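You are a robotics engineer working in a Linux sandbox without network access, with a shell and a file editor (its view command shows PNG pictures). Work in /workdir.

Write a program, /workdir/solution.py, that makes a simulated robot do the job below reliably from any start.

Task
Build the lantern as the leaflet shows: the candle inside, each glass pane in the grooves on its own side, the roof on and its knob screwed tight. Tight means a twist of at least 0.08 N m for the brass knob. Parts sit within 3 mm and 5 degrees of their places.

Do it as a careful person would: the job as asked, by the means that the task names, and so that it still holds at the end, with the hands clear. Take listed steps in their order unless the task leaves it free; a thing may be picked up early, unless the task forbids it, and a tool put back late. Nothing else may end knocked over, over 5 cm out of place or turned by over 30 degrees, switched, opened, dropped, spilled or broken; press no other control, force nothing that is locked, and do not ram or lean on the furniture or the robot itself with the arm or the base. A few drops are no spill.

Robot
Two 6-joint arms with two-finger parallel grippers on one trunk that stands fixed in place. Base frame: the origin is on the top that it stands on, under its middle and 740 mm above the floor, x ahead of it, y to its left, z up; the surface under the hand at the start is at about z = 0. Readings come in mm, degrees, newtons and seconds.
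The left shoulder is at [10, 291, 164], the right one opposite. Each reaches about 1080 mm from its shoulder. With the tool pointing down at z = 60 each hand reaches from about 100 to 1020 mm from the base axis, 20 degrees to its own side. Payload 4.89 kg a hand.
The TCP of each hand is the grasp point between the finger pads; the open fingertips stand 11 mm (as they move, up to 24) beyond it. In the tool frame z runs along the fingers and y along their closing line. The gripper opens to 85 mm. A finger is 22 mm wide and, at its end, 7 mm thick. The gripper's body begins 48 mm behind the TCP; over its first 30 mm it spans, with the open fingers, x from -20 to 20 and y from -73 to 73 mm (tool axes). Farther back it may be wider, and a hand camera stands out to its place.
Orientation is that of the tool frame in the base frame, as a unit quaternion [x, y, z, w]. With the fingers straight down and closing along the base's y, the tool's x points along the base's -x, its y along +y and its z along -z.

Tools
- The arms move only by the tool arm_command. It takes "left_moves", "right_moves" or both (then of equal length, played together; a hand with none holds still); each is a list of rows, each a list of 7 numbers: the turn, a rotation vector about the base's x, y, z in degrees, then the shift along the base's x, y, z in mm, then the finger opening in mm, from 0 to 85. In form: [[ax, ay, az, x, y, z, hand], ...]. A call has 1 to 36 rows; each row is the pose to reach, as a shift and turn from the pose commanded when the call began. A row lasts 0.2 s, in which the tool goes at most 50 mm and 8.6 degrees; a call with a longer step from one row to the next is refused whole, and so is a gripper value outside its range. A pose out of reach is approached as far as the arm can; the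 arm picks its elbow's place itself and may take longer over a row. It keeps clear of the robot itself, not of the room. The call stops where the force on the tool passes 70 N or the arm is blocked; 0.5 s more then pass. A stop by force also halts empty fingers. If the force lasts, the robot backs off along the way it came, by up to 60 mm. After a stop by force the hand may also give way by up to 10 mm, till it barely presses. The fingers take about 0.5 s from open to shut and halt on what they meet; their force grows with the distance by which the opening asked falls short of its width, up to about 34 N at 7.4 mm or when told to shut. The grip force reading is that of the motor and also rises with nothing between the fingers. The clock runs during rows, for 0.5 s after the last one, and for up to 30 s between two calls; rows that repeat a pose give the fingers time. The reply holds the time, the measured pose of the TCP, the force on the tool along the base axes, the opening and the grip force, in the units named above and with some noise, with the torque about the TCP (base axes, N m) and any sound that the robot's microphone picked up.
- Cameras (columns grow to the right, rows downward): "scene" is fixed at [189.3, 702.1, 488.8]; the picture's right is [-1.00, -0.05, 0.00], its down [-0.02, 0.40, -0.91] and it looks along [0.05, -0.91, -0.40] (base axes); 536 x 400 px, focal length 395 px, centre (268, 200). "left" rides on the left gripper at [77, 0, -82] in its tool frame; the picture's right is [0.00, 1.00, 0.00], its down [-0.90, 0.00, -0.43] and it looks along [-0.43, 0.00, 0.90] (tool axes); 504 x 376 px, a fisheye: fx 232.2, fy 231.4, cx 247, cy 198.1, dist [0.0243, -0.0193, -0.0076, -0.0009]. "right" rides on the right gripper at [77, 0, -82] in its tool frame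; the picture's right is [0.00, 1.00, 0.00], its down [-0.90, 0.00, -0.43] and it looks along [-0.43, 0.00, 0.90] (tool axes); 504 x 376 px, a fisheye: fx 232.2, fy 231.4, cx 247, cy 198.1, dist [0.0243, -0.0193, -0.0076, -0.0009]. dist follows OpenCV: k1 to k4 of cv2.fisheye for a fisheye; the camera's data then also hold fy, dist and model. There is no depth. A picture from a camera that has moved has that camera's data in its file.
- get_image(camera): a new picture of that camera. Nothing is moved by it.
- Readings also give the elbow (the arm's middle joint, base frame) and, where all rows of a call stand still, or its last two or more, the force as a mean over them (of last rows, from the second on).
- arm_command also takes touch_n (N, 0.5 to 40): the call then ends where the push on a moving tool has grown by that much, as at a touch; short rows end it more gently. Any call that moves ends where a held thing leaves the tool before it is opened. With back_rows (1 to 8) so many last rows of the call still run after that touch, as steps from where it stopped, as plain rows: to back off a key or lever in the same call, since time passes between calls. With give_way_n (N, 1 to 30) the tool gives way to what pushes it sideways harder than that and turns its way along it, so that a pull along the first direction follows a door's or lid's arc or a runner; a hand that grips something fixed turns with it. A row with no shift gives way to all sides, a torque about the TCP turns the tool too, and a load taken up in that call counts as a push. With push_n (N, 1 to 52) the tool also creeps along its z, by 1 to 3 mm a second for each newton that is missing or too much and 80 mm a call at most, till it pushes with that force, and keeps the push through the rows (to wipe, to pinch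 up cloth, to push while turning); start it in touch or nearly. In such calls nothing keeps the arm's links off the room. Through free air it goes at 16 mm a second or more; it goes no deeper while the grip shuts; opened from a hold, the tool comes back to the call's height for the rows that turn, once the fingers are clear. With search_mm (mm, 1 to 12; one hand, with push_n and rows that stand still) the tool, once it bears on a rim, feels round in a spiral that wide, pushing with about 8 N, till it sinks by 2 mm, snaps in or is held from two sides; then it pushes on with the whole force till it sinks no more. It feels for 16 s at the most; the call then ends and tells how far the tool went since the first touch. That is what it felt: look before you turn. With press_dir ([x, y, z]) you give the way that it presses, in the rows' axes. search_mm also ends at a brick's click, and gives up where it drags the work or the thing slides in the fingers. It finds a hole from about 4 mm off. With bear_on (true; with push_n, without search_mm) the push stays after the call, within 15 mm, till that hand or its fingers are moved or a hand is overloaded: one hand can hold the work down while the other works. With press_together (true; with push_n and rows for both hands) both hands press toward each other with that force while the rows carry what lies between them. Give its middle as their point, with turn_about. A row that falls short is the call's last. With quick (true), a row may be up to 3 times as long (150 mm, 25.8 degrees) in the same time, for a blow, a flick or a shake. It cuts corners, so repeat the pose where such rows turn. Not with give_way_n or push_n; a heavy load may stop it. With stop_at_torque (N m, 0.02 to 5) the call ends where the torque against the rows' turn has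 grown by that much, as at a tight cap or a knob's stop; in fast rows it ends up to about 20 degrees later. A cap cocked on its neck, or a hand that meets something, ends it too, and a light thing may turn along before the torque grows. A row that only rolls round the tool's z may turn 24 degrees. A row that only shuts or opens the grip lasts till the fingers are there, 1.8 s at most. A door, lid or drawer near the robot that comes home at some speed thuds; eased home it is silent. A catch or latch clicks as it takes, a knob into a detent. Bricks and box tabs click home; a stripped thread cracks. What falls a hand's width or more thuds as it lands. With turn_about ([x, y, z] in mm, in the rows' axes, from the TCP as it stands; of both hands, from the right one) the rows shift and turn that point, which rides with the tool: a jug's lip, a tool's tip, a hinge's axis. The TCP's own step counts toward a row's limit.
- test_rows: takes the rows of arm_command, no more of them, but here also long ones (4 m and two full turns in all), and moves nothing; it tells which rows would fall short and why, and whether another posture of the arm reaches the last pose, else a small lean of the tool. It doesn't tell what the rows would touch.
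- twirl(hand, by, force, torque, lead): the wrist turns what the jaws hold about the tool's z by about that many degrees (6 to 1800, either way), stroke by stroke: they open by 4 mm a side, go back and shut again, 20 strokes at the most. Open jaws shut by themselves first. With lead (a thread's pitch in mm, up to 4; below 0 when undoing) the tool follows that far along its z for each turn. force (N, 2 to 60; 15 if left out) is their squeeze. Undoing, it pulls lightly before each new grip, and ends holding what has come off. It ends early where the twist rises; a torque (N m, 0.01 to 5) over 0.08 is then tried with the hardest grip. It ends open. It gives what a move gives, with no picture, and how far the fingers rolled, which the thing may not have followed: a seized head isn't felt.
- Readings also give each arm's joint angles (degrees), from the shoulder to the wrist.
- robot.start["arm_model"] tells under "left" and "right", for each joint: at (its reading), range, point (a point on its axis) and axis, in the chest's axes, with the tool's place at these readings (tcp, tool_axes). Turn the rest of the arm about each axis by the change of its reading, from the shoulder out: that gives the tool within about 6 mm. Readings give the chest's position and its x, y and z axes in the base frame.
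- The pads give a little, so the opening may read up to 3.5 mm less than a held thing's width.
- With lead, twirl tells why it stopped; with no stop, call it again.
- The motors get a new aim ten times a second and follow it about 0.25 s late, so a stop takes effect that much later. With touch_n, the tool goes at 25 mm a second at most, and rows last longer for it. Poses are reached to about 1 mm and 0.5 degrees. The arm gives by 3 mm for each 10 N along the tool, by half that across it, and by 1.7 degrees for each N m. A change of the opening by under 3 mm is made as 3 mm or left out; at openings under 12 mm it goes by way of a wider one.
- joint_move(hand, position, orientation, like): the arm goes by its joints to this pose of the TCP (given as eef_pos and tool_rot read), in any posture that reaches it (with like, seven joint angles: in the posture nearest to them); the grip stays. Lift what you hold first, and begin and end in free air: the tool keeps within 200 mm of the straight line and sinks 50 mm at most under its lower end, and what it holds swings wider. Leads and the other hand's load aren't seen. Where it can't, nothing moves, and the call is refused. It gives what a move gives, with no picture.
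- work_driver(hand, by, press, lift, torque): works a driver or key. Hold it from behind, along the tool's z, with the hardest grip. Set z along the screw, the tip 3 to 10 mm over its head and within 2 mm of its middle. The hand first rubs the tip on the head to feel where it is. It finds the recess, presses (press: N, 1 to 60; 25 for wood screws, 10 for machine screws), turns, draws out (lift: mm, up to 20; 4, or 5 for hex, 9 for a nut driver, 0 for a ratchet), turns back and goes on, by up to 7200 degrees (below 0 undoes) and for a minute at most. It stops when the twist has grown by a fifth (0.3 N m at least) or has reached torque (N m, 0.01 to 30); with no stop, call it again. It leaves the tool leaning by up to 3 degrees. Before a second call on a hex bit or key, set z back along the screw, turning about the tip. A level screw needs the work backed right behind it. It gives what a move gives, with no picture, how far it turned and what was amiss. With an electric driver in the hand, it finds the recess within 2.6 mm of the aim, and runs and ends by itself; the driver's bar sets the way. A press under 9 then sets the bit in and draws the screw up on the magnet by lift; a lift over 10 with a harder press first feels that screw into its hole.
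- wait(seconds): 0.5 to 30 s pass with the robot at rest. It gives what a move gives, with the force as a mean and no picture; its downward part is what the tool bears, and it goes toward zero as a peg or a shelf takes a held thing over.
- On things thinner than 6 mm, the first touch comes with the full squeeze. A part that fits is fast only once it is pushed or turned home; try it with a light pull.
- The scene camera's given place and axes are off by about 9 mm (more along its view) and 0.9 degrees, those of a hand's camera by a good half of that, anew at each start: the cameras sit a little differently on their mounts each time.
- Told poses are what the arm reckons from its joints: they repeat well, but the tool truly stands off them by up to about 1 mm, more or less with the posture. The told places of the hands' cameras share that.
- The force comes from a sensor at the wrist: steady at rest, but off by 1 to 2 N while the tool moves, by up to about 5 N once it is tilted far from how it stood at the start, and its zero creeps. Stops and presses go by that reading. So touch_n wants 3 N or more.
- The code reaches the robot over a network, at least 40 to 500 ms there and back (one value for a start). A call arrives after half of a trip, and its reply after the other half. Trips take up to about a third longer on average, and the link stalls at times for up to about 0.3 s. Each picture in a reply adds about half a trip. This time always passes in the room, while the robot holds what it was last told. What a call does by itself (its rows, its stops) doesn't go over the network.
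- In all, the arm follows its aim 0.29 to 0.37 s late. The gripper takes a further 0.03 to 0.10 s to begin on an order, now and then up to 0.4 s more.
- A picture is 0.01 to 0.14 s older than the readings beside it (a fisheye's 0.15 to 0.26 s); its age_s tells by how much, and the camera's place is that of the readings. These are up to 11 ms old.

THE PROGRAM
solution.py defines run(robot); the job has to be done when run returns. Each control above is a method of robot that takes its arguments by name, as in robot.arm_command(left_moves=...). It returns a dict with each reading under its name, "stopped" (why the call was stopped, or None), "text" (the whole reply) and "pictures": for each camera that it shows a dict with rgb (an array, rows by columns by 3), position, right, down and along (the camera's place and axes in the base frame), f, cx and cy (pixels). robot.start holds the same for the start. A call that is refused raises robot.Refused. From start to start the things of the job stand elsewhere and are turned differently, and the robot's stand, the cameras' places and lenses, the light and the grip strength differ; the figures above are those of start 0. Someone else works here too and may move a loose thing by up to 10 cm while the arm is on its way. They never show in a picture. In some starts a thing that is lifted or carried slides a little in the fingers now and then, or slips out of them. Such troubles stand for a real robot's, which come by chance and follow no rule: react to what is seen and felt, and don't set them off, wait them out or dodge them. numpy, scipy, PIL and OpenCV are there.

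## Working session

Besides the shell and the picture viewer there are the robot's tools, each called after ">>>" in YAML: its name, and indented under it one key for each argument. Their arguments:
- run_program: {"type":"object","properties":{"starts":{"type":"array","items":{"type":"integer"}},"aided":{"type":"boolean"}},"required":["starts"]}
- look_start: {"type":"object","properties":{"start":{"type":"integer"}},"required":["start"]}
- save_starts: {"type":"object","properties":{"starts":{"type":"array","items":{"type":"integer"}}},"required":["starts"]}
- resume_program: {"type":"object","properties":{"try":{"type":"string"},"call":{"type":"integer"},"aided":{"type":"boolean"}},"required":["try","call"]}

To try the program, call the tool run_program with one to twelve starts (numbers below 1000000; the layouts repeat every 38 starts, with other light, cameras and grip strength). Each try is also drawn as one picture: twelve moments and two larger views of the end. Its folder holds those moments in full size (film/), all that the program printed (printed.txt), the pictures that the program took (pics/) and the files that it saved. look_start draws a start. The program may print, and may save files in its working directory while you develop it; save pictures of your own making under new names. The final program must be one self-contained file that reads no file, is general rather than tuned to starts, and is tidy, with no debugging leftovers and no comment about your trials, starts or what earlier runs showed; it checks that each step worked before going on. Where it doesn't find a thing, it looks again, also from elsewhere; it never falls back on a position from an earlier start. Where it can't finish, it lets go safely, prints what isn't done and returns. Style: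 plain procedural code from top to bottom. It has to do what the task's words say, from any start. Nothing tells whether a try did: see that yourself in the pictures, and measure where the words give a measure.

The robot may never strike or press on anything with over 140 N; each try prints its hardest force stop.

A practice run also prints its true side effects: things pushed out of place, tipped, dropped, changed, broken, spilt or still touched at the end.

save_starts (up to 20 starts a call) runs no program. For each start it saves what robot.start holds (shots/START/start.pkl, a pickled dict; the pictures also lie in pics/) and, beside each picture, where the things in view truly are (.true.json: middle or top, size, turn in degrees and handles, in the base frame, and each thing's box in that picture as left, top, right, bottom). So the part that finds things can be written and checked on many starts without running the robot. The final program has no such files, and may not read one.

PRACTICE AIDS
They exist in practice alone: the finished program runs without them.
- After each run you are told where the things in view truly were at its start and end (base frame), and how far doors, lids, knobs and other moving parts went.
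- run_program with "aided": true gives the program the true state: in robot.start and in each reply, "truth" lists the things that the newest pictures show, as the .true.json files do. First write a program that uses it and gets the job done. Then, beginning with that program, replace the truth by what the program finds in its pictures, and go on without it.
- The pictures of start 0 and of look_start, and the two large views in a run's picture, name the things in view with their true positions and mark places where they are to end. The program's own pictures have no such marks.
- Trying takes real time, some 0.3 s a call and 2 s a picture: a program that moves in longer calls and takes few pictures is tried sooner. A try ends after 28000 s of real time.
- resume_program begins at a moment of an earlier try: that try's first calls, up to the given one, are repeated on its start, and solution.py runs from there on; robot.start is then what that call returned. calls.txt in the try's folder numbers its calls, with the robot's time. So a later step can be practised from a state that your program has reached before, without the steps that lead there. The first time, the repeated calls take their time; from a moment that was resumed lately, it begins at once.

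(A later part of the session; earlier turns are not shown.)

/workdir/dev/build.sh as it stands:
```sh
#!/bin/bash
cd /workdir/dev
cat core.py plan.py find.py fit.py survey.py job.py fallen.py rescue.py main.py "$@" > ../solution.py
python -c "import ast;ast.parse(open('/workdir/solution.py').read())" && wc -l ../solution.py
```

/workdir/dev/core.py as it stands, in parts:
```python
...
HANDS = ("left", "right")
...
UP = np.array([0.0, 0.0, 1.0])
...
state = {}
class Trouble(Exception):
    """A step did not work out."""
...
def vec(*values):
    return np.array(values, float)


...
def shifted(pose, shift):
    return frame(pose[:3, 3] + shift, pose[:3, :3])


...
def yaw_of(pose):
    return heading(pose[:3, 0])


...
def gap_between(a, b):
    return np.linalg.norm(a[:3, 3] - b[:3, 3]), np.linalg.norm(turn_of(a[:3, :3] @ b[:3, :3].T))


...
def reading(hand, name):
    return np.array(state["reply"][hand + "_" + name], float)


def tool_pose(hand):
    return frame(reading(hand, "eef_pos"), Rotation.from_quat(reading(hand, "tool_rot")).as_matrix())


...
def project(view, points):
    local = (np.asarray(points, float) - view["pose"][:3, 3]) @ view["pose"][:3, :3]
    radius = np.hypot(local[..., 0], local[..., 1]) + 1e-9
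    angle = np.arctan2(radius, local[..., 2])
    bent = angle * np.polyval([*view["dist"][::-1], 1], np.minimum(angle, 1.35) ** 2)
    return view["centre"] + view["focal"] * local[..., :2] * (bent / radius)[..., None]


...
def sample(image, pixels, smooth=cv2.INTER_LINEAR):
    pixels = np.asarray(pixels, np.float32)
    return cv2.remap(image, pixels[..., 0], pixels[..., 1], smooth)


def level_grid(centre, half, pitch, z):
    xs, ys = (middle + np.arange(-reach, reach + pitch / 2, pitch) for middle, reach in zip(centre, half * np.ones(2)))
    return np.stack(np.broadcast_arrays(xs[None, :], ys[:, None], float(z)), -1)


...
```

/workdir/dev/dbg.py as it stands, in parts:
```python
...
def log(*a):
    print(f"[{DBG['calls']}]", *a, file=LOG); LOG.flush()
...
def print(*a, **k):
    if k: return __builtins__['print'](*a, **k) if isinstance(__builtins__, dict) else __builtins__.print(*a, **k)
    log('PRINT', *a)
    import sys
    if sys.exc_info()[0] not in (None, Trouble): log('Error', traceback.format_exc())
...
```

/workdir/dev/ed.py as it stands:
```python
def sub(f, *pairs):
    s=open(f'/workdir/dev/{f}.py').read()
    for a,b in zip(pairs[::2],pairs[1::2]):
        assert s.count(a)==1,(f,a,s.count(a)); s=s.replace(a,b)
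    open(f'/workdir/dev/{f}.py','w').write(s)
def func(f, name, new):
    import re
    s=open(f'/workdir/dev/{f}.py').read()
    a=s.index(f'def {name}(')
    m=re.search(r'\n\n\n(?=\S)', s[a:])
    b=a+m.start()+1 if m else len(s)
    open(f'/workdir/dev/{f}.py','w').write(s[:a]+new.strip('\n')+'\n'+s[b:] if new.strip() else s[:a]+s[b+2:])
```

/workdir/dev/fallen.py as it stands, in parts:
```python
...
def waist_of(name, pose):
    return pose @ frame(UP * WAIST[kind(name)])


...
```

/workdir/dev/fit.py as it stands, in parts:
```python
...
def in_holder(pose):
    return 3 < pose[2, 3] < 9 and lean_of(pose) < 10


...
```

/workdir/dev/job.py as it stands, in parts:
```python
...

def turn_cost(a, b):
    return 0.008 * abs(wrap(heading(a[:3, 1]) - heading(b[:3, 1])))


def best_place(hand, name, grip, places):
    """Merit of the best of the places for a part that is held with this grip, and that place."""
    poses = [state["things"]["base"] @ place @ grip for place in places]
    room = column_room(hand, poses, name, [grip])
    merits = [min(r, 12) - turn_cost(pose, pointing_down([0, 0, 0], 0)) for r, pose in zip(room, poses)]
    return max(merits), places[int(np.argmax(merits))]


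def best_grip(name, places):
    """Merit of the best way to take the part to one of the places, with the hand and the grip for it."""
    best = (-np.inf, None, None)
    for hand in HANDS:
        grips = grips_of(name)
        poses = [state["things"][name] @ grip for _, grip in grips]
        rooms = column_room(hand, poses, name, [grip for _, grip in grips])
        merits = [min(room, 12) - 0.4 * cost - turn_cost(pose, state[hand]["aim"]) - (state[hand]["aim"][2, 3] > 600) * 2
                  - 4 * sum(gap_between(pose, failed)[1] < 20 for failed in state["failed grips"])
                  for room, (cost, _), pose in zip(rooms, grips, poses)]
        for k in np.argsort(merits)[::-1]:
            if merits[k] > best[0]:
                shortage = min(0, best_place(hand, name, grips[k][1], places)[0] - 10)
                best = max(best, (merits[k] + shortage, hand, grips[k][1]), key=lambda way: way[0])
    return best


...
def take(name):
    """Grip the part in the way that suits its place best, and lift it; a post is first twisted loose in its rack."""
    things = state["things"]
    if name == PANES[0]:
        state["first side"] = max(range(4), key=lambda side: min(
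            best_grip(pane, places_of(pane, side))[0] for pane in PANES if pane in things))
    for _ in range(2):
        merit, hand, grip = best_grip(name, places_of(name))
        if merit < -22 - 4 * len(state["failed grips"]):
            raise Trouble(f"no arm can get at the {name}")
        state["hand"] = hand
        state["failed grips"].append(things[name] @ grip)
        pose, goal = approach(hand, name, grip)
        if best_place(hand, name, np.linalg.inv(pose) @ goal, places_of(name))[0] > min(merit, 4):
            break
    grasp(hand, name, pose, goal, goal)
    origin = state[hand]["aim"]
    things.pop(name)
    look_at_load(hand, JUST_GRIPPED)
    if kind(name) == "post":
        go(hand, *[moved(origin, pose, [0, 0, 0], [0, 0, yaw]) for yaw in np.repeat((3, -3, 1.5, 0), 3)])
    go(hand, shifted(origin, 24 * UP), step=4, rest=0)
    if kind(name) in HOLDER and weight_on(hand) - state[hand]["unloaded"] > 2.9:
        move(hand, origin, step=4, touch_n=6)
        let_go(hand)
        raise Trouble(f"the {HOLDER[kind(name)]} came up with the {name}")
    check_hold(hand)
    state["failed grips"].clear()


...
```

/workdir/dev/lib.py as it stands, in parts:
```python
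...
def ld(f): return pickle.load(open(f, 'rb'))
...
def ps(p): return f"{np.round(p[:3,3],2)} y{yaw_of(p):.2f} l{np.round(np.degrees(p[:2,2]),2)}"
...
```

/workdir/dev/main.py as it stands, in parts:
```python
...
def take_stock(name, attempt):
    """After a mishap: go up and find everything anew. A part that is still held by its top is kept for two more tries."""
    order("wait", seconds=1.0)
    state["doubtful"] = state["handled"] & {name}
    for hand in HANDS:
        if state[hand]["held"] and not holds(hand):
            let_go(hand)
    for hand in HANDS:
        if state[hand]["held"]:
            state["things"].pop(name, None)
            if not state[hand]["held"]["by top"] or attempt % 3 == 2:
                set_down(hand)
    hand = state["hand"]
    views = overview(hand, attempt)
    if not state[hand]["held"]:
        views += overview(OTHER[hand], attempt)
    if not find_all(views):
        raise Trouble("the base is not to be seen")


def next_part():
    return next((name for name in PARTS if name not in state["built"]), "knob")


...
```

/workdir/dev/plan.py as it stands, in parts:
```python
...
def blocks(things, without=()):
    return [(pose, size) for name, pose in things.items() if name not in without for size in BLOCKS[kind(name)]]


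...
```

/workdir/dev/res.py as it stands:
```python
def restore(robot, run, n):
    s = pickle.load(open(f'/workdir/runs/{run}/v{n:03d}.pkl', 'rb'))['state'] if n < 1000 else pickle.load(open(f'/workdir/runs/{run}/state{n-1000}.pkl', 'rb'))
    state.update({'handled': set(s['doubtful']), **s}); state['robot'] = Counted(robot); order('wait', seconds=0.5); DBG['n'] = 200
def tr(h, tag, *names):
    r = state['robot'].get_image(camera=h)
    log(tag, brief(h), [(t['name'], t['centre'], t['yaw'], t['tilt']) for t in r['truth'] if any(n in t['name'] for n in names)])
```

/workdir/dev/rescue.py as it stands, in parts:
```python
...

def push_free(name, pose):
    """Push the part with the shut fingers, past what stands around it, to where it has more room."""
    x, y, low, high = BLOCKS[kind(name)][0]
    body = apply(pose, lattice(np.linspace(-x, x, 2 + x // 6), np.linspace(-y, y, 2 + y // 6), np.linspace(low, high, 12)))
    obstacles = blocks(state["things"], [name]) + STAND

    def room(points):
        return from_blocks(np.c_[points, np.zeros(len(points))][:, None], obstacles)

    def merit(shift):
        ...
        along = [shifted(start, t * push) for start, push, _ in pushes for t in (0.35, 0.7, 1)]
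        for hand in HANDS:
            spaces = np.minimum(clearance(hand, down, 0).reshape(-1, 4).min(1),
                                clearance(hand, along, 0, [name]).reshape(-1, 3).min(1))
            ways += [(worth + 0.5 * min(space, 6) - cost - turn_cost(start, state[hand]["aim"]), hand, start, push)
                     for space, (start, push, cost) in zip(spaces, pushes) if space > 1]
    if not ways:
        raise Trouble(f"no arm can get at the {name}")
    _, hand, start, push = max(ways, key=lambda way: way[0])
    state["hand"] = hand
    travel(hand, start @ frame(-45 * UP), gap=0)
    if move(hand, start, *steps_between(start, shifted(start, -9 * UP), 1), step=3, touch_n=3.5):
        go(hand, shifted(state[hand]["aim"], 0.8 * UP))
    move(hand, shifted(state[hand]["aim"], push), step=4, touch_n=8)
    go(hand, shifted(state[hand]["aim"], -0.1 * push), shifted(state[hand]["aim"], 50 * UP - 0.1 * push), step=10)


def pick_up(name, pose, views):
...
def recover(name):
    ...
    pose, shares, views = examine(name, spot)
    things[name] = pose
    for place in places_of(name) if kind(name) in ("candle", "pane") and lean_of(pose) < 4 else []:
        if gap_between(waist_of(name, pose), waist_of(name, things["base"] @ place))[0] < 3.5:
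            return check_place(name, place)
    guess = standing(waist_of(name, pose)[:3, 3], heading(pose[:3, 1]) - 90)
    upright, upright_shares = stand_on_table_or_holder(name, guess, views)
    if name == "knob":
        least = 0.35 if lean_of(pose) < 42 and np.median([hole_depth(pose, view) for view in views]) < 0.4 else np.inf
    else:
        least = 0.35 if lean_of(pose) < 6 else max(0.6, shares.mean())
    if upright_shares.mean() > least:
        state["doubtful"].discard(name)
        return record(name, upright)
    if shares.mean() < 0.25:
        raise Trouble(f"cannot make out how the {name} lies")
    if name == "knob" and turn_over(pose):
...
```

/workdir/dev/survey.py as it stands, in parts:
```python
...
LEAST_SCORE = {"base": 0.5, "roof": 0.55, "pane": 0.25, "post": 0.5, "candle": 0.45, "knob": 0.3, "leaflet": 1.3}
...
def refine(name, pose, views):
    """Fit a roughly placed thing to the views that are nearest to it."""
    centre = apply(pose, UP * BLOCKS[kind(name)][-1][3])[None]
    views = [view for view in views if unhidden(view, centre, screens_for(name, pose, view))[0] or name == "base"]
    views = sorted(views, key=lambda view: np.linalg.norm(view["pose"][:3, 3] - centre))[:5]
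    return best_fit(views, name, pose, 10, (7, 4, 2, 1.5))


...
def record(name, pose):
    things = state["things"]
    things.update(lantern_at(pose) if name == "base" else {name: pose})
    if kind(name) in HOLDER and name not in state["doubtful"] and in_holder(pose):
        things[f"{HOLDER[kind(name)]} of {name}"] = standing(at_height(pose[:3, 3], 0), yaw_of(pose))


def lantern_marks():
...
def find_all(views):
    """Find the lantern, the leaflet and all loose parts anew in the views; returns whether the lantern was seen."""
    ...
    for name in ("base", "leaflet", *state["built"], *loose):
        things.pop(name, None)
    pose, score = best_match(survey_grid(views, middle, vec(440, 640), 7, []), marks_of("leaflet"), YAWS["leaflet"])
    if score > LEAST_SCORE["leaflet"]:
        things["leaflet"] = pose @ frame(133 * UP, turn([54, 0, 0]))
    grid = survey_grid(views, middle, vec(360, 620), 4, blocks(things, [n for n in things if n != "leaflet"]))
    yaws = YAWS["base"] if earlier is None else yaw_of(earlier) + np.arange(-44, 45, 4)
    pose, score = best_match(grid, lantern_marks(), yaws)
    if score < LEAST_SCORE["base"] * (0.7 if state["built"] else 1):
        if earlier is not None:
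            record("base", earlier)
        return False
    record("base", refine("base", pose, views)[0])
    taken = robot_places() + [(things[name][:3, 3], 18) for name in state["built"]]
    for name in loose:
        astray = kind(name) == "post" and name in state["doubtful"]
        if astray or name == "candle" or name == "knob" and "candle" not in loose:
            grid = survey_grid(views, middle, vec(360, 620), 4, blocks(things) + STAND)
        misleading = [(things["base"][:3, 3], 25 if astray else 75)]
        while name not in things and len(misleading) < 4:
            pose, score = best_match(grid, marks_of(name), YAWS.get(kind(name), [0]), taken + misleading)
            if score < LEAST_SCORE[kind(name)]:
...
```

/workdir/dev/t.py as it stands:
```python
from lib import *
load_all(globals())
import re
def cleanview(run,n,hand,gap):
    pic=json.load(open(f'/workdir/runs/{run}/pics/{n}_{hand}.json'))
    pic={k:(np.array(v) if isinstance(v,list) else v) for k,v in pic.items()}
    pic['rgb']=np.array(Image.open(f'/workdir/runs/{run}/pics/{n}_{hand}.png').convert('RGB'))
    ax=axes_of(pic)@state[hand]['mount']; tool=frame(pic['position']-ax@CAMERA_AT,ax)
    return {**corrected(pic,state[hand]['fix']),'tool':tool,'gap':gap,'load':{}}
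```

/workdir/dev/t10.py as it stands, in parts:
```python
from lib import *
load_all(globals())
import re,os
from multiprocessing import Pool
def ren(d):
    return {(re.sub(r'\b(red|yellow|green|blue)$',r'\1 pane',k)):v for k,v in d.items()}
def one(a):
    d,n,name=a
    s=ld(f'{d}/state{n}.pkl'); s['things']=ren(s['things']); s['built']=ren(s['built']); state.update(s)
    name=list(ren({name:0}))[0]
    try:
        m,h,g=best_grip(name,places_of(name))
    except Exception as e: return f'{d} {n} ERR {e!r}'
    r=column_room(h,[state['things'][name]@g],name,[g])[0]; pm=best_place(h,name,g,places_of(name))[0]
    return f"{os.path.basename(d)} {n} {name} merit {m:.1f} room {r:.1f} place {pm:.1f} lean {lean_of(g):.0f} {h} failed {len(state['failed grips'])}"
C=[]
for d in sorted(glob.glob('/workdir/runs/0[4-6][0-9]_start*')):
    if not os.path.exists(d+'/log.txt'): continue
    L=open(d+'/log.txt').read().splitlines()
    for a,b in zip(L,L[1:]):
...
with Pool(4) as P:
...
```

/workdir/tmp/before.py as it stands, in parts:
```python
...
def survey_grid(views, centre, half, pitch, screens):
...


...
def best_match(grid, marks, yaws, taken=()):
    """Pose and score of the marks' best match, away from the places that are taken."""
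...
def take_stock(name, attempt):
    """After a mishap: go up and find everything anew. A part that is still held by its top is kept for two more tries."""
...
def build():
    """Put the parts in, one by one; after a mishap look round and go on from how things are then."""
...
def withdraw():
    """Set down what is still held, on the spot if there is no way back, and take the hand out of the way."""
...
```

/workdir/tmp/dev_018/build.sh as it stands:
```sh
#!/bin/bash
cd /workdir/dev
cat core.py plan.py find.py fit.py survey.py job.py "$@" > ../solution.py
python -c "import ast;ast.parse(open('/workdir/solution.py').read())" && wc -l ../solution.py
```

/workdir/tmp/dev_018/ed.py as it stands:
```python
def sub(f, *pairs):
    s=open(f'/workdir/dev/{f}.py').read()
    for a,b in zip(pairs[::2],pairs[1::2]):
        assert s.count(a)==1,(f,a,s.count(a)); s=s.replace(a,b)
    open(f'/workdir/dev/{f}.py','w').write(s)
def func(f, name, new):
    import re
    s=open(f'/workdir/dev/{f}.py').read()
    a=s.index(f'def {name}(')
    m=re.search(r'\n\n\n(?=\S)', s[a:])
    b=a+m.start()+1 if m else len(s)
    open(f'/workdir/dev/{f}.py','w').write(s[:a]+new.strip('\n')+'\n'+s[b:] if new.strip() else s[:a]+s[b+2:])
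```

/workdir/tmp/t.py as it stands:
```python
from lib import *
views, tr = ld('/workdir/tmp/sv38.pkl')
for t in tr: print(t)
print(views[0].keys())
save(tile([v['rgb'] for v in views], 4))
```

View /workdir/tmp/a.png

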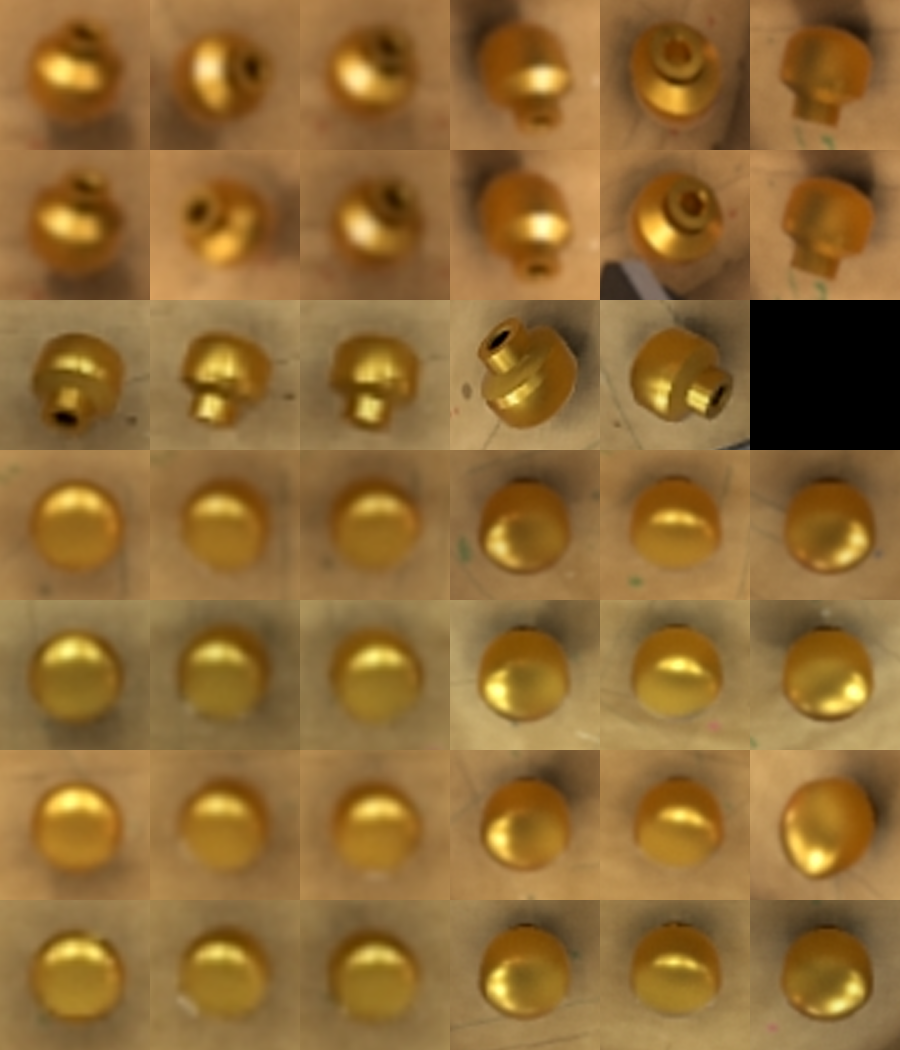

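```bash
cd /workdir/dev; export PYTHONPATH=.:$PYTHONPATH; cat > kn3.py <<'E'
exec(open('t.py').read())
R=ld('/workdir/tmp/knobs.pkl')
def hole_depth(pose, view):
    waist = waist_of("knob", pose)[:3, 3]
    grid = level_grid(waist, 20, 1, waist[2]+Z)
    light = sample(np.log(view["rgb"].astype(np.float32).mean(2) + 10), project(view, grid))
    pits = cv2.morphologyEx(light, cv2.MORPH_BLACKHAT, cv2.getStructuringElement(cv2.MORPH_ELLIPSE, (K, K)))
    return pits[np.linalg.norm((grid - waist)[..., :2], axis=-1) < RAD].max()
for Z,K,RAD in ((0,9,10),(0,7,11),(3,7,11),(3,9,12),(5,7,12)):
    out={}
    for r in R:
        d=[hole_depth(r['pose'],v) for v in r['V']]; out.setdefault(r['tilt'],[]).append((np.mean(d),np.mean(d[:3])))
    print(Z,K,RAD,' | '.join(f"{k}: {np.min(out[k],0)} {np.max(out[k],0)}" for k in sorted(out)))
E
python kn3.py
```

```text
0 9 10 -1: [0.49 0.57] [0.54 0.63] | 0: [0.11 0.14] [0.3  0.26] | 59: [0.35 0.21] [0.44 0.48] | 90: [0.33 0.26] [0.72 0.72] | 127: [0.75 0.84] [0.75 0.84] | 180: [1.01 1.13] [1.42 1.72]
0 7 11 -1: [0.4  0.51] [0.46 0.54] | 0: [0.14 0.19] [0.37 0.43] | 59: [0.3  0.22] [0.43 0.43] | 90: [0.28 0.2 ] [0.65 0.64] | 127: [0.62 0.72] [0.62 0.72] | 180: [0.83 0.86] [1.18 1.41]
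3 7 11 -1: [0.42 0.5 ] [0.48 0.57] | 0: [0.13 0.12] [0.34 0.35] | 59: [0.28 0.23] [0.44 0.43] | 90: [0.27 0.2 ] [0.65 0.65] | 127: [0.65 0.75] [0.65 0.75] | 180: [1.07 0.85] [1.43 1.42]
3 9 12 -1: [0.56 0.63] [0.59 0.68] | 0: [0.22 0.28] [0.5  0.57] | 59: [0.43 0.27] [0.52 0.54] | 90: [0.34 0.29] [0.74 0.74] | 127: [1.11 1.11] [1.11 1.11] | 180: [1.36 1.11] [1.85 1.74]
5 7 12 -1: [0.45 0.52] [0.52 0.62] | 0: [0.19 0.2 ] [0.49 0.56] | 59: [0.31 0.24] [0.5  0.46] | 90: [0.32 0.21] [0.68 0.67] | 127: [1.17 1.02] [1.17 1.02] | 180: [1.13 0.91] [1.48 1.53]
```

```bash
cd /workdir/dev; export PYTHONPATH=.:$PYTHONPATH; sed -i 's/^for Z,K,RAD in .*/for Z,K,RAD in ((0,9,8),(0,9,9),(0,11,9),(1.5,9,9)):/' kn3.py; python kn3.py; cat > t9.py <<'E'
exec(open('t.py').read())
import os,copy
run='069_start316'
fs=sorted([os.path.basename(f)[:-4].split('_') for f in glob.glob(f'/workdir/runs/{run}/pics/*.png')],key=lambda a:int(a[0]))
print([n+h[0] for n,h in fs if int(n)>900])
for lo,hi in ((528,559),(829,860),(903,934),(938,969)):
  for off in (0,1):
    state.update(ld(f'/workdir/runs/{run}/state560.pkl'))
    if off: del state['built']['roof']; del state['things']['roof']
    views=[cleanview(run,n,h,85) for n,h in fs if lo<=int(n)<=hi]
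    things=state['things']; earlier=things['base']
    for n in ('base',*state['built'],'knob'): things.pop(n,None)
    grid = survey_grid(views, vec(340,-20,0), vec(360, 620), 4, blocks(things, [n for n in things if n != "leaflet"]))
    pose,score=best_match(grid, lantern_marks(), yaw_of(earlier) + np.arange(-44, 45, 4))
    p,s=refine('base',pose,views)
    print(lo,len(views),'off' if off else 'on',f'{score:.2f}',ps(p),s)
E
python t9.py; for f in ../runs/0[4-6]*_start*/log.txt; do awk '/TAKE knob/{t=1} t&&/found base/{print $5,$8}' $f; done | sort | head -12 | tr '\n' ' '
```

```text
0 9 8 -1: [0.4  0.39] [0.46 0.48] | 0: [0.09 0.07] [0.21 0.16] | 59: [0.22 0.12] [0.37 0.33] | 90: [0.25 0.2 ] [0.67 0.72] | 127: [0.73 0.82] [0.73 0.82] | 180: [0.86 1.13] [1.41 1.72]
0 9 9 -1: [0.47 0.54] [0.52 0.6 ] | 0: [0.1  0.08] [0.21 0.17] | 59: [0.26 0.15] [0.41 0.39] | 90: [0.31 0.22] [0.71 0.72] | 127: [0.74 0.83] [0.74 0.83] | 180: [0.91 1.13] [1.41 1.72]
0 11 9 -1: [0.56 0.64] [0.61 0.72] | 0: [0.11 0.1 ] [0.26 0.22] | 59: [0.29 0.19] [0.44 0.43] | 90: [0.35 0.27] [0.76 0.76] | 127: [0.77 0.85] [0.77 0.85] | 180: [0.97 1.2 ] [1.44 1.81]
1.5 9 9 -1: [0.48 0.52] [0.52 0.59] | 0: [0.09 0.08] [0.21 0.17] | 59: [0.24 0.16] [0.41 0.4 ] | 90: [0.3  0.23] [0.72 0.72] | 127: [0.73 0.82] [0.73 0.82] | 180: [1.04 1.14] [1.43 1.75]
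['903r', '907r', '911r', '915r', '921l', '925l', '930l', '934l', '938l', '942l', '946l', '950l', '957l', '961l', '965l', '969l', '975r', '980r', '987l', '991l', '995l', '999l', '1005r', '1009r', '1013r', '1017r', '1021r', '1026r', '1031r', '1037l', '1041l', '1045l', '1049l', '1055r', '1059r', '1063r', '1067r', '1074r', '1078r', '1085l', '1089l', '1093l', '1097l', '1101l', '1105l', '1109l', '1114l', '1118l', '1122l', '1126l', '1132r', '1136r']
528 8 on 0.87 [186.68 -64.04   0.  ] y7.52 l[0. 0.] [0.81 0.81 0.61 0.96 0.89]
528 8 off 0.20 [187.15 -64.72   0.  ] y7.31 l[0. 0.] [0.01 0.03 0.31 0.43 0.34]
829 8 on 0.87 [186.56 -64.     0.  ] y7.28 l[0. 0.] [0.73 0.95 0.87 0.57 0.88]
829 8 off 0.21 [190.62 -68.03   0.  ] y1.62 l[0. 0.] [0.06 0.08 0.11 0.22 0.2 ]
903 8 on 0.34 [  81.4  -162.73    0.  ] y31.29 l[0. 0.] [0.1  0.05 0.02 0.39]
903 8 off 0.44 [216.81 -65.92   0.  ] y7.95 l[0. 0.] [0.84 0.83 0.67 0.48 0.54]
938 8 on 0.28 [  54.7  -163.15    0.  ] y0.20 l[0. 0.] [0.03 0.09 0.01 0.26 0.02]
938 8 off 0.46 [216.88 -66.01   0.  ] y7.80 l[0. 0.] [0.78 0.79 0.91 0.81 0.75]
0.65 q0.99 0.65 q1.00 0.65 q1.00 0.66 q0.99 0.66 q0.99 0.66 q1.00 0.67 q0.99 0.67 q0.99 0.67 q1.00 0.67 q1.00 0.67 q1.00 0.68 q0.99 
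```

```bash
cd /workdir/runs; grep -h "found base" 0[3-6]*_start*/log.txt | awk '{print $8, $5}' | sort | head -24 | tr '\n' ';'; echo; grep "found base" 0[3-6]*_start*/log.txt | awk '{q=substr($8,2)+0; if(q<0.5)print}' | cut -c1-200; grep -h "found base" 0[3-6]*_start*/log.txt | awk '{print $5, $8}' | sort | head -24 | tr '\n' ';'
```

```text
q0.31 0.44;q0.48 0.49;q0.50 0.51;q0.53 0.44;q0.54 0.56;q0.57 0.56;q0.57 0.59;q0.59 0.64;q0.60 0.37;q0.61 0.37;q0.61 0.47;q0.61 0.48;q0.61 0.51;q0.61 0.51;q0.62 0.49;q0.62 0.65;q0.62 0.66;q0.64 0.44;q0.64 0.53;q0.64 0.60;q0.65 0.42;q0.65 0.49;q0.65 0.60;q0.65 0.71;
039_start31/log.txt:[918]   found base score 0.49 moved 4.7 q0.48 [223.24 307.35   0.  ] y100.07 l[0. 0.] | err [ -0.8   0.3 -20. ] yaw 0.1 tilt 0
051_start139/log.txt:[905]   found base score 0.44 moved 0.6 q0.31 [151.41  56.22   0.  ] y12.42 l[0. 0.] | err [11.4 -1.8  0. ] yaw 10.4 tilt 0
0.37 q0.60;0.37 q0.61;0.40 q0.66;0.40 q0.68;0.41 q0.68;0.41 q0.72;0.41 q0.78;0.42 q0.65;0.42 q0.69;0.42 q0.77;0.43 q0.67;0.43 q0.74;0.44 q0.31;0.44 q0.53;0.44 q0.64;0.44 q0.69;0.45 q0.66;0.46 q0.66;0.46 q0.68;0.46 q0.70;0.46 q0.77;0.47 q0.61;0.47 q0.66;0.47 q0.67;
```

```bash
cd /workdir/dev; export PYTHONPATH=.:$PYTHONPATH; python - <<'E'
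from ed import *
sub('survey','''    if score < LEAST_SCORE["base"] * (0.7 if state["built"] else 1):
        if earlier is not None:
            record("base", earlier)
        return False
    record("base", refine("base", pose, views)[0])
''','''    pose, shares = refine("base", pose, views)
    if score < LEAST_SCORE["base"] * (0.55 if state["built"] else 1) or shares.mean() < 0.35:
        if earlier is not None:
            record("base", earlier)
        return False
    record("base", pose)
''')
sub('main','''    if not find_all(views):
        raise Trouble("the base is not to be seen")
''','''    built = state["built"]
    for lost in ((), ("roof", "knob")):
        state["built"] = {part: place for part, place in built.items() if part not in lost}
        if find_all(views):
            state["handled"].update(lost)
            state["doubtful"] = state["handled"] & {next_part()}
            return
    state["built"] = built
    raise Trouble("the base is not to be seen")
''')
func('fallen','hole_depth','''def hole_depth(pose, view):
    """How deep the darkest spot on the knob is: its dome has none, its thread and its neck are dark."""
    waist = waist_of("knob", pose)[:3, 3]
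    grid = level_grid(waist, 20, 1, waist[2])
    light = sample(np.log(view["rgb"].astype(np.float32).mean(2) + 10), project(view, grid))
    pits = cv2.morphologyEx(light, cv2.MORPH_BLACKHAT, cv2.getStructuringElement(cv2.MORPH_ELLIPSE, (9, 9)))
    return pits[np.linalg.norm(grid - waist, axis=-1) < 9].max()
''')
sub('rescue','np.median([hole_depth(pose, view) for view in views]) < 0.4','np.mean([hole_depth(pose, view) for view in views]) < 0.34')
sub('rescue','''        push_free(name, pose)
        raise Trouble(f"the {name} had to be pushed into the open")''','''        push_free(name, pose)''')
sub('rescue','''shifted(state[hand]["aim"], 50 * UP - 0.1 * push), step=10)
''','''shifted(state[hand]["aim"], 50 * UP - 0.1 * push), step=10)
    raise Trouble(f"the {name} had to be pushed into the open")
''')
sub('rescue','''    _, hand, start, push = max(ways, key=lambda way: way[0])
    state["hand"] = hand
''','''    _, hand, start, push = max(ways, key=lambda way: way[0])
    state["hand"] = hand
    state["handled"].add(name)
    state["failed grips"].clear()
''')
sub('job','''def turn_cost(a, b):''','''def worth_of(room):
    """Room counts up to 12 mm; a lack of it that is more than the margins of the arm's model rules a way out."""
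    return min(room, 12, 10 * room + 45)


def turn_cost(a, b):''')
sub('job','[min(r, 12) - turn_cost(pose','[worth_of(r) - turn_cost(pose')
sub('job','''        merits = [min(room, 12) - 0.4 * cost - turn_cost(pose, state[hand]["aim"]) - (state[hand]["aim"][2, 3] > 600) * 2
                  - 4 * sum(gap_between(pose, failed)[1] < 20 for failed in state["failed grips"])''','''        merits = [worth_of(room) - 0.4 * cost - turn_cost(pose, state[hand]["aim"]) - (state[hand]["aim"][2, 3] > 600) * 2
                  - 4 * min(2, sum(gap_between(pose, failed)[1] < 20 for failed in state["failed grips"]))''')
sub('job','''        if merit < -22 - 4 * len(state["failed grips"]):
            raise Trouble(f"no arm can get at the {name}")
''','''        if merit < -32 and in_holder(things[name]):
            raise Trouble(f"no arm can get at the {name}")
        if merit < -32:
            push_free(name, things[name])
''')
E
grep -n "def take_stock" -A28 main.py
```

```text
14:def take_stock(name, attempt):
15-    """After a mishap: go up and find everything anew. A part that is still held by its top is kept for two more tries."""
16-    order("wait", seconds=1.0)
17-    state["doubtful"] = state["handled"] & {name}
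18-    for hand in HANDS:
19-        if state[hand]["held"] and not holds(hand):
20-            let_go(hand)
21-    for hand in HANDS:
22-        if state[hand]["held"]:
23-            state["things"].pop(name, None)
24-            if not state[hand]["held"]["by top"] or attempt % 3 == 2:
25-                set_down(hand)
26-    hand = state["hand"]
27-    views = overview(hand, attempt)
28-    if not state[hand]["held"]:
29-        views += overview(OTHER[hand], attempt)
30-    built = state["built"]
31-    for lost in ((), ("roof", "knob")):
32-        state["built"] = {part: place for part, place in built.items() if part not in lost}
33-        if find_all(views):
34-            state["handled"].update(lost)
35-            state["doubtful"] = state["handled"] & {next_part()}
36-            return
37-    state["built"] = built
38-    raise Trouble("the base is not to be seen")
39-
40-
41-def next_part():
42-    return next((name for name in PARTS if name not in state["built"]), "knob")
```

```bash
cd /workdir/dev; export PYTHONPATH=.:$PYTHONPATH; python - <<'E'
from ed import *
sub('main','''    built = state["built"]
    for lost in ((), ("roof", "knob")):
        state["built"] = {part: place for part, place in built.items() if part not in lost}
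        if find_all(views):
            state["handled"].update(lost)
            state["doubtful"] = state["handled"] & {next_part()}
            return
    state["built"] = built
    raise Trouble("the base is not to be seen")
''','''    if not find_all(views):
        raise Trouble("the lantern is not to be seen as it was built")
''')
E
cat > y.py <<'E'
def run(robot):
    try:
        restore(robot,'069_start316',1560)
        for h in HANDS: state[h].update(aim=tool_pose(h), gap=float(reading(h,'finger_gap')), held=None)
        state['hand']='right'; state['things'].pop('knob')
        take_stock('knob',0)
        build(); withdraw(); log('END ok', state['tight'])
    except Exception: log('END crash',traceback.format_exc())
E
./build.sh dbg.py res.py y.py; sed -n 484,512p ../runs/069_start316/calls.txt | tr '\n' '|'; python t10.py 2>&1 | awk '{print $1,$3,$(NF-10),$(NF-9),$(NF-8),$(NF-7),$(NF-6),$(NF-5),$(NF-4),$(NF-3),$(NF-2)}' | grep -E "room -|merit -[2-9][0-9]"
```

```text
2040 ../solution.py
484 831.8 s arm_command|485 833.0 s wait|486 833.1 s get_image|487 834.4 s arm_command|488 837.0 s arm_command|489 838.1 s wait|490 838.3 s get_image|491 839.5 s arm_command|492 842.9 s arm_command|493 844.1 s arm_command|494 847.3 s arm_command|495 848.4 s wait|496 848.6 s get_image|497 849.8 s arm_command|498 852.6 s arm_command|499 853.8 s wait|500 853.9 s get_image|501 855.1 s arm_command|502 857.1 s arm_command|503 858.3 s wait|504 858.4 s get_image|505 859.7 s arm_command|506 862.3 s arm_command|507 863.4 s wait|508 863.6 s get_image|509 873.0 s arm_command|510 876.4 s arm_command|511 877.5 s arm_command|512 880.9 s arm_command|040_start114 roof merit -6.9 room -4.5 place 11.9 lean 0 left
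044_start33 green merit -13.2 room -0.8 place 11.5 lean 28 right
044_start33 blue merit -46.8 room -8.0 place 10.1 lean 28 left
051_start152 roof merit -6.3 room -3.9 place 11.9 lean 0 left
056_start185 green merit -13.4 room -1.2 place 11.5 lean 28 right
056_start190 roof merit -6.2 room -3.8 place 11.9 lean 0 left
062_start228 roof merit -4.2 room -4.0 place 11.9 lean 0 left
```

```bash
cd /workdir/runs; awk '{n=substr($1,2)+0; if(n>=1100&&n<=1300)print}' 044_start33/log.txt | grep -vE "  fit|weight" | sed -E 's/ +/ /g' | cut -c1-170 | head -40
```

```text
[1100] EXTRA arm_command {'head pan, tilt': [20.1, 67.2], 'stops so far': '1, the hardest at 70 N'}
[1101] EXTRA wait {'head pan, tilt': [20.1, 67.2], 'stops so far': '1, the hardest at 70 N'}
[1103] EXTRA arm_command {'head pan, tilt': [20.1, 67.2], 'stops so far': '1, the hardest at 70 N'}
[1104] EXTRA arm_command {'head pan, tilt': [20.1, 67.2], 'stops so far': '1, the hardest at 70 N'}
[1105] EXTRA wait {'head pan, tilt': [20.1, 67.2], 'stops so far': '1, the hardest at 70 N'}
[1107] EXTRA arm_command {'head pan, tilt': [20.1, 67.2], 'stops so far': '1, the hardest at 70 N'}
[1108] EXTRA arm_command {'head pan, tilt': [20.1, 67.2], 'stops so far': '1, the hardest at 70 N'}
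[1109] EXTRA wait {'head pan, tilt': [20.1, 67.2], 'stops so far': '1, the hardest at 70 N'}
[1110] search blue [212, 213, 214] [228.7 134.6 67.8] tilt 37.8 | err [14.7 27.6 -8.2] yaw 2.8 tilt 0
[1110] search blue [212, 213, 214] [228.7 133.8 67.8] tilt 36.0 | err [14.7 26.8 -8.2] yaw 2.2 tilt 0
[1110] found blue score 0.51 moved 0.0 q0.00 [228.08 136.02 6. ] y70.60 l[0. 0.] | err [-21.9 -21. 6. ] yaw -30.4 tilt 8
[1110] top [ 0. 0. -0.]
[1110] DRAG blue
[1110] PRINT At the blue: no arm can get at the blue.
[1110] STOCK r t2075.2 p[197.3, 107.4, 195.1] F[0.0, 0.1, 0.3] T[-0.01, 0.0, 0.0] gap 84.8 None
[1111] EXTRA wait {'head pan, tilt': [20.1, 67.2], 'stops so far': '1, the hardest at 70 N'}
[1112] EXTRA arm_command {'head pan, tilt': [20.1, 67.2], 'stops so far': '1, the hardest at 70 N'}
[1113] EXTRA arm_command {'head pan, tilt': [20.1, 67.2], 'stops so far': '1, the hardest at 70 N'}
[1114] EXTRA wait {'head pan, tilt': [20.1, 67.2], 'stops so far': '1, the hardest at 70 N'}
[1116] EXTRA arm_command {'head pan, tilt': [20.1, 67.2], 'stops so far': '1, the hardest at 70 N'}
[1117] EXTRA arm_command {'head pan, tilt': [20.1, 67.2], 'stops so far': '1, the hardest at 70 N'}
[1118] EXTRA wait {'head pan, tilt': [20.1, 67.2], 'stops so far': '1, the hardest at 70 N'}
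[1120] EXTRA arm_command {'head pan, tilt': [20.1, 67.2], 'stops so far': '1, the hardest at 70 N'}
[1121] EXTRA arm_command {'head pan, tilt': [20.1, 67.2], 'stops so far': '1, the hardest at 70 N'}
[1122] EXTRA wait {'head pan, tilt': [20.1, 67.2], 'stops so far': '1, the hardest at 70 N'}
[1124] EXTRA arm_command {'head pan, tilt': [20.1, 67.2], 'stops so far': '1, the hardest at 70 N'}
[1125] EXTRA arm_command {'head pan, tilt': [20.1, 67.2], 'stops so far': '1, the hardest at 70 N'}
[1126] EXTRA wait {'head pan, tilt': [20.1, 67.2], 'stops so far': '1, the hardest at 70 N'}
[1127] ODD {'name': 'glass pane', 'centre': [250.0, 157.0, 54.0], 'size': [82.0, 3.0, 108.0], 'yaw': -79.0, 'tilt': 8, 'foot_top_z': [0.0, 107.0]}
[1128] EXTRA arm_command {'head pan, tilt': [20.1, 67.2], 'stops so far': '1, the hardest at 70 N'}
[1129] EXTRA arm_command {'head pan, tilt': [20.1, 67.2], 'stops so far': '1, the hardest at 70 N'}
[1130] EXTRA arm_command {'head pan, tilt': [20.1, 67.2], 'stops so far': '1, the hardest at 70 N'}
[1131] EXTRA arm_command {'head pan, tilt': [20.1, 67.2], 'stops so far': '1, the hardest at 70 N'}
[1132] EXTRA wait {'head pan, tilt': [20.1, 67.2], 'stops so far': '1, the hardest at 70 N'}
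[1134] EXTRA arm_command {'head pan, tilt': [20.1, 67.2], 'stops so far': '1, the hardest at 70 N'}
[1135] EXTRA arm_command {'head pan, tilt': [20.1, 67.2], 'stops so far': '1, the hardest at 70 N'}
[1136] EXTRA wait {'head pan, tilt': [20.1, 67.2], 'stops so far': '1, the hardest at 70 N'}
[1138] EXTRA arm_command {'head pan, tilt': [20.1, 67.2], 'stops so far': '1, the hardest at 70 N'}
[1139] EXTRA arm_command {'head pan, tilt': [20.1, 67.2], 'stops so far': '1, the hardest at 70 N'}
[1140] EXTRA wait {'head pan, tilt': [20.1, 67.2], 'stops so far': '1, the hardest at 70 N'}
```

>>> resume_program:
  try: "069_start316"
  call: 473
  aided: true

```text
start 316: the program ran to its end; ended at 2134 s after 705 calls; force stops 0; side effects: none; picture: runs/070_start316/film.png
truly, at the start (base frame, mm): lantern base middle [187.0, -64.0, 15.0], turned -82.0 degrees; grooved post middle [438.0, -78.0, 71.0], turned 76.0 degrees; grooved post middle [427.0, -124.0, 71.0], turned 166.0 degrees; grooved post middle [416.0, -171.0, 71.0], turned 76.0 degrees; grooved post middle [404.0, -218.0, 71.0], turned 166.0 degrees; battery candle middle [114.0, -190.0, 17.0], turned -109.0 degrees; glass pane middle [234.0, 167.0, 60.0], turned -65.0 degrees; glass pane middle [389.0, 178.0, 60.0], turned -73.0 degrees; glass pane middle [185.0, 270.0, 60.0], turned -65.0 degrees; glass pane middle [425.0, 70.0, 60.0], turned -73.0 degrees; copper roof middle [272.0, -326.0, 32.0], turned 102.0 degrees; brass knob middle [85.0, -128.0, 13.0], turned -151.0 degrees; lantern leaflet middle [637.0, 47.0, 133.0], turned -101.0 degrees; pane holder middle [407.0, 124.0, 10.0], turned -73.0 degrees; post holder middle [421.0, -148.0, 11.0], turned -104.0 degrees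; pane holder middle [208.0, 218.0, 10.0], turned -65.0 degrees
truly, at the end (base frame, mm): lantern base middle [188.0, -64.0, 15.0], turned -82.0 degrees; grooved post middle [137.0, -25.0, 69.0], turned -82.0 degrees; grooved post middle [227.0, -13.0, 69.0], turned -172.0 degrees; grooved post middle [239.0, -103.0, 69.0], turned 98.0 degrees; glass pane middle [232.0, -59.0, 76.0], turned -82.0 degrees; glass pane middle [182.0, -20.0, 76.0], turned -173.0 degrees; copper roof middle [188.0, -64.0, 157.0], turned -173.0 degrees; brass knob middle [92.0, -55.0, 15.0], turned 43.0 degrees; lantern leaflet middle [637.0, 47.0, 133.0], turned -101.0 degrees; pane holder middle [406.0, 124.0, 10.0], turned -73.0 degrees; post holder middle [422.0, -148.0, 11.0], turned -103.0 degrees
```

```bash
cd /workdir/runs; grep -vE "  fit|weight|EXTRA|FIND|found|missing|STOCK|SPOT" 070_start316/log.txt | sed -E 's/ +/ /g' | cut -c1-200 | head -90
```

```text
[18] ODD {'name': 'brass knob', 'centre': [85.0, -92.0, 15.0], 'size': [26.0, 26.0, 26.0], 'yaw': -1.0, 'tilt': 127, 'foot_top_z': [-5.0, 34.0]}
[36] ODD {'name': 'brass knob', 'centre': [85.0, -92.0, 15.0], 'size': [26.0, 26.0, 26.0], 'yaw': -1.0, 'tilt': 127, 'foot_top_z': [-5.0, 34.0]}
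[50] search knob [209, 210, 211] [ 85.4 -93.3 12.8] tilt 149.6 | err [-0.8 -1.1 0. ] yaw 0.0 tilt 127
[62] search knob [209, 210, 211, 212, 213, 214] [ 86.2 -92.7 13.2] tilt 131.8 | err [-0.7 -0.4 -0.1] yaw 0.0 tilt 127
[62] TURN tilt 133.4
[62] turned False r t922.8 p[82.4, -193.8, 59.8] F[0.1, 0.0, 0.1] T[0.01, 0.03, 0.01] gap 85.2
[62] DRAG knob
[68] PRINT At the knob: the knob had to be pushed into the open.
[85] ODD {'name': 'brass knob', 'centre': [74.0, -67.0, 15.0], 'size': [26.0, 26.0, 26.0], 'yaw': -6.0, 'tilt': 127, 'foot_top_z': [-5.0, 34.0]}
[103] ODD {'name': 'brass knob', 'centre': [74.0, -67.0, 15.0], 'size': [26.0, 26.0, 26.0], 'yaw': -6.0, 'tilt': 127, 'foot_top_z': [-5.0, 34.0]}
[117] search knob [223, 224, 225] [ 74.7 -68.4 13. ] tilt 145.9 | err [-0.7 -1.1 0.1] yaw 0.0 tilt 127
[130] search knob [223, 224, 225, 226, 227, 228] [ 75.3 -68.2 13.2] tilt 131.2 | err [-0.4 -0.6 -0.2] yaw 0.0 tilt 127
[130] TURN tilt 133.8
[130] turned False r t1053.7 p[62.1, -169.1, 60.1] F[0.2, 0.7, 0.5] T[-0.08, 0.03, 0.02] gap 85.2
[130] DRAG knob
[138] PRINT At the knob: the knob had to be pushed into the open.
[155] ODD {'name': 'brass knob', 'centre': [74.0, -67.0, 15.0], 'size': [26.0, 26.0, 26.0], 'yaw': -6.0, 'tilt': 127, 'foot_top_z': [-5.0, 34.0]}
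[173] ODD {'name': 'brass knob', 'centre': [74.0, -67.0, 15.0], 'size': [26.0, 26.0, 26.0], 'yaw': -6.0, 'tilt': 127, 'foot_top_z': [-5.0, 34.0]}
[181] search knob [237, 238] [ 74.6 -68.7 13. ] tilt 149.8 | err [-0.7 -1.5 0.1] yaw 0.0 tilt 127
[193] search knob [237, 238, 239, 240, 241] [ 75.3 -67.9 12.8] tilt 152.7 | err [ 0.2 -0.5 -0. ] yaw 0.0 tilt 127
[193] TURN tilt 152.5
[193] turned False r t1173.2 p[130.6, -220.2, 94.7] F[0.0, 0.0, -0.1] T[0.02, 0.01, 0.02] gap 85.2
[193] DRAG knob
[201] PRINT At the knob: the knob had to be pushed into the open.
[218] ODD {'name': 'brass knob', 'centre': [74.0, -67.0, 15.0], 'size': [26.0, 26.0, 26.0], 'yaw': -6.0, 'tilt': 127, 'foot_top_z': [-5.0, 34.0]}
[236] ODD {'name': 'brass knob', 'centre': [74.0, -67.0, 15.0], 'size': [26.0, 26.0, 26.0], 'yaw': -6.0, 'tilt': 127, 'foot_top_z': [-5.0, 34.0]}
[248] search knob [250, 251, 252] [ 74.9 -68.3 13. ] tilt 147.2 | err [-0.5 -1. 0.1] yaw 0.0 tilt 127
[261] search knob [250, 251, 252, 253, 254, 255] [ 75.3 -68.2 13.2] tilt 133.3 | err [-0.4 -0.7 -0.1] yaw 0.0 tilt 127
[261] TURN tilt 135.4
[261] turned False r t1306.2 p[65.8, -169.0, 59.8] F[0.3, 0.3, 0.0] T[-0.03, 0.05, 0.02] gap 85.2
[261] DRAG knob
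[269] PRINT At the knob: the knob had to be pushed into the open.
[286] ODD {'name': 'brass knob', 'centre': [88.0, -70.0, 15.0], 'size': [26.0, 26.0, 26.0], 'yaw': -10.0, 'tilt': 127, 'foot_top_z': [-5.0, 34.0]}
[304] ODD {'name': 'brass knob', 'centre': [88.0, -70.0, 15.0], 'size': [26.0, 26.0, 26.0], 'yaw': -10.0, 'tilt': 127, 'foot_top_z': [-5.0, 34.0]}
[304] PRINT At the knob: the knob is not to be seen.
[323] ODD {'name': 'brass knob', 'centre': [88.0, -70.0, 15.0], 'size': [26.0, 26.0, 26.0], 'yaw': -10.0, 'tilt': 127, 'foot_top_z': [-5.0, 34.0]}
[341] ODD {'name': 'brass knob', 'centre': [88.0, -70.0, 15.0], 'size': [26.0, 26.0, 26.0], 'yaw': -10.0, 'tilt': 127, 'foot_top_z': [-5.0, 34.0]}
[353] search knob [272, 273, 274] [ 89. -70.9 13.2] tilt 145.8 | err [-0.4 -1.2 0.3] yaw 0.0 tilt 127
[361] search knob [272, 273, 274, 275, 276] [ 88.7 -70.5 13.2] tilt 136.7 | err [-1. -0.8 0. ] yaw 0.0 tilt 127
[361] TURN tilt 136.3
[361] turned False r t1483.8 p[-29.2, -100.8, 60.0] F[0.1, -0.2, 0.6] T[0.04, 0.02, 0.01] gap 85.2
[361] DRAG knob
[370] PRINT At the knob: the knob had to be pushed into the open.
[388] ODD {'name': 'brass knob', 'centre': [96.0, -81.0, 15.0], 'size': [26.0, 26.0, 26.0], 'yaw': -28.0, 'tilt': 127, 'foot_top_z': [-6.0, 36.0]}
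[406] ODD {'name': 'brass knob', 'centre': [96.0, -81.0, 15.0], 'size': [26.0, 26.0, 26.0], 'yaw': -28.0, 'tilt': 127, 'foot_top_z': [-6.0, 36.0]}
[418] search knob [285, 286, 287] [ 95.9 -81.1 13.2] tilt 144.1 | err [-1.1 -1.1 0.2] yaw 0.0 tilt 127
[427] search knob [285, 286, 287, 288, 289] [ 96.2 -81.3 13.2] tilt 145.7 | err [-1. -1.1 0.2] yaw 0.0 tilt 127
[427] TURN tilt 147.1
[427] turned False r t1617.4 p[-2.8, -173.3, 60.0] F[0.7, 0.0, 0.6] T[0.0, 0.12, 0.01] gap 85.2
[427] DRAG knob
[432] PRINT At the knob: the knob had to be pushed into the open.
[449] ODD {'name': 'brass knob', 'centre': [92.0, -55.0, 15.0], 'size': [26.0, 26.0, 26.0], 'yaw': 43.0, 'tilt': 127, 'foot_top_z': [-6.0, 36.0]}
[467] ODD {'name': 'brass knob', 'centre': [92.0, -55.0, 15.0], 'size': [26.0, 26.0, 26.0], 'yaw': 43.0, 'tilt': 127, 'foot_top_z': [-6.0, 36.0]}
[481] search knob [298, 299, 300] [ 92.9 -56.7 13. ] tilt 148.8 | err [-0.2 -1. 0.2] yaw 0.0 tilt 127
[493] search knob [298, 299, 300, 301, 302, 303] [ 93.1 -56.3 13. ] tilt 150.4 | err [-0.1 -1. 0.1] yaw 0.0 tilt 127
[493] TURN tilt 152.3
[493] turned False r t1749.1 p[52.7, -149.4, 60.0] F[0.2, 0.0, 0.9] T[0.0, 0.04, 0.02] gap 85.2
[493] DRAG knob
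[493] PRINT At the knob: no arm can get at the knob.
[510] ODD {'name': 'brass knob', 'centre': [92.0, -55.0, 15.0], 'size': [26.0, 26.0, 26.0], 'yaw': 43.0, 'tilt': 127, 'foot_top_z': [-6.0, 36.0]}
[528] ODD {'name': 'brass knob', 'centre': [92.0, -55.0, 15.0], 'size': [26.0, 26.0, 26.0], 'yaw': 43.0, 'tilt': 127, 'foot_top_z': [-6.0, 36.0]}
[542] search knob [312, 313, 314] [ 92.8 -56.7 12.4] tilt 157.6 | err [-0.2 -1.9 -0.3] yaw 0.0 tilt 127
[550] search knob [312, 313, 314, 315, 316] [ 92.5 -56.4 13.3] tilt 137.9 | err [-1.1 -0.7 0.2] yaw 0.0 tilt 127
[550] TURN tilt 138.5
[550] turned False r t1849.5 p[62.0, -187.3, 59.9] F[0.0, 0.6, 0.7] T[-0.08, 0.01, 0.02] gap 85.2
[550] DRAG knob
[550] PRINT At the knob: no arm can get at the knob.
[567] ODD {'name': 'brass knob', 'centre': [92.0, -55.0, 15.0], 'size': [26.0, 26.0, 26.0], 'yaw': 43.0, 'tilt': 127, 'foot_top_z': [-6.0, 36.0]}
[585] ODD {'name': 'brass knob', 'centre': [92.0, -55.0, 15.0], 'size': [26.0, 26.0, 26.0], 'yaw': 43.0, 'tilt': 127, 'foot_top_z': [-6.0, 36.0]}
[599] search knob [325, 326, 327] [ 93.2 -56.7 11.7] tilt 165.4 | err [ 0.7 -2. -0.9] yaw 0.0 tilt 127
[607] search knob [325, 326, 327, 328, 329] [ 92.7 -57.1 13.2] tilt 145.5 | err [-0.7 -2.1 0.2] yaw 0.0 tilt 127
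[607] TURN tilt 147.7
[607] turned False r t1949.3 p[-11.9, -118.8, 60.2] F[0.0, 0.4, 0.8] T[-0.06, 0.0, 0.02] gap 85.2
[607] DRAG knob
[607] PRINT At the knob: no arm can get at the knob.
[624] ODD {'name': 'brass knob', 'centre': [92.0, -55.0, 15.0], 'size': [26.0, 26.0, 26.0], 'yaw': 43.0, 'tilt': 127, 'foot_top_z': [-6.0, 36.0]}
[642] ODD {'name': 'brass knob', 'centre': [92.0, -55.0, 15.0], 'size': [26.0, 26.0, 26.0], 'yaw': 43.0, 'tilt': 127, 'foot_top_z': [-6.0, 36.0]}
[656] search knob [338, 339, 340] [ 92.5 -56.5 13.1] tilt 144.4 | err [-0.9 -1.1 0.1] yaw 0.0 tilt 127
[669] search knob [338, 339, 340, 341, 342, 343] [ 92.9 -56.2 13.1] tilt 148.1 | err [-0.3 -0.5 0.2] yaw 0.0 tilt 127
[669] TURN tilt 146.7
[669] turned False r t2065.1 p[92.8, -179.4, 95.3] F[-0.4, 0.8, 0.2] T[-0.11, -0.06, 0.01] gap 85.2
[669] DRAG knob
[669] PRINT At the knob: no arm can get at the knob.
[686] ODD {'name': 'brass knob', 'centre': [92.0, -55.0, 15.0], 'size': [26.0, 26.0, 26.0], 'yaw': 43.0, 'tilt': 127, 'foot_top_z': [-6.0, 36.0]}
[704] ODD {'name': 'brass knob', 'centre': [92.0, -55.0, 15.0], 'size': [26.0, 26.0, 26.0], 'yaw': 43.0, 'tilt': 127, 'foot_top_z': [-6.0, 36.0]}
[704] PRINT At the knob: the knob is not to be seen.
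[705] END ok False
```

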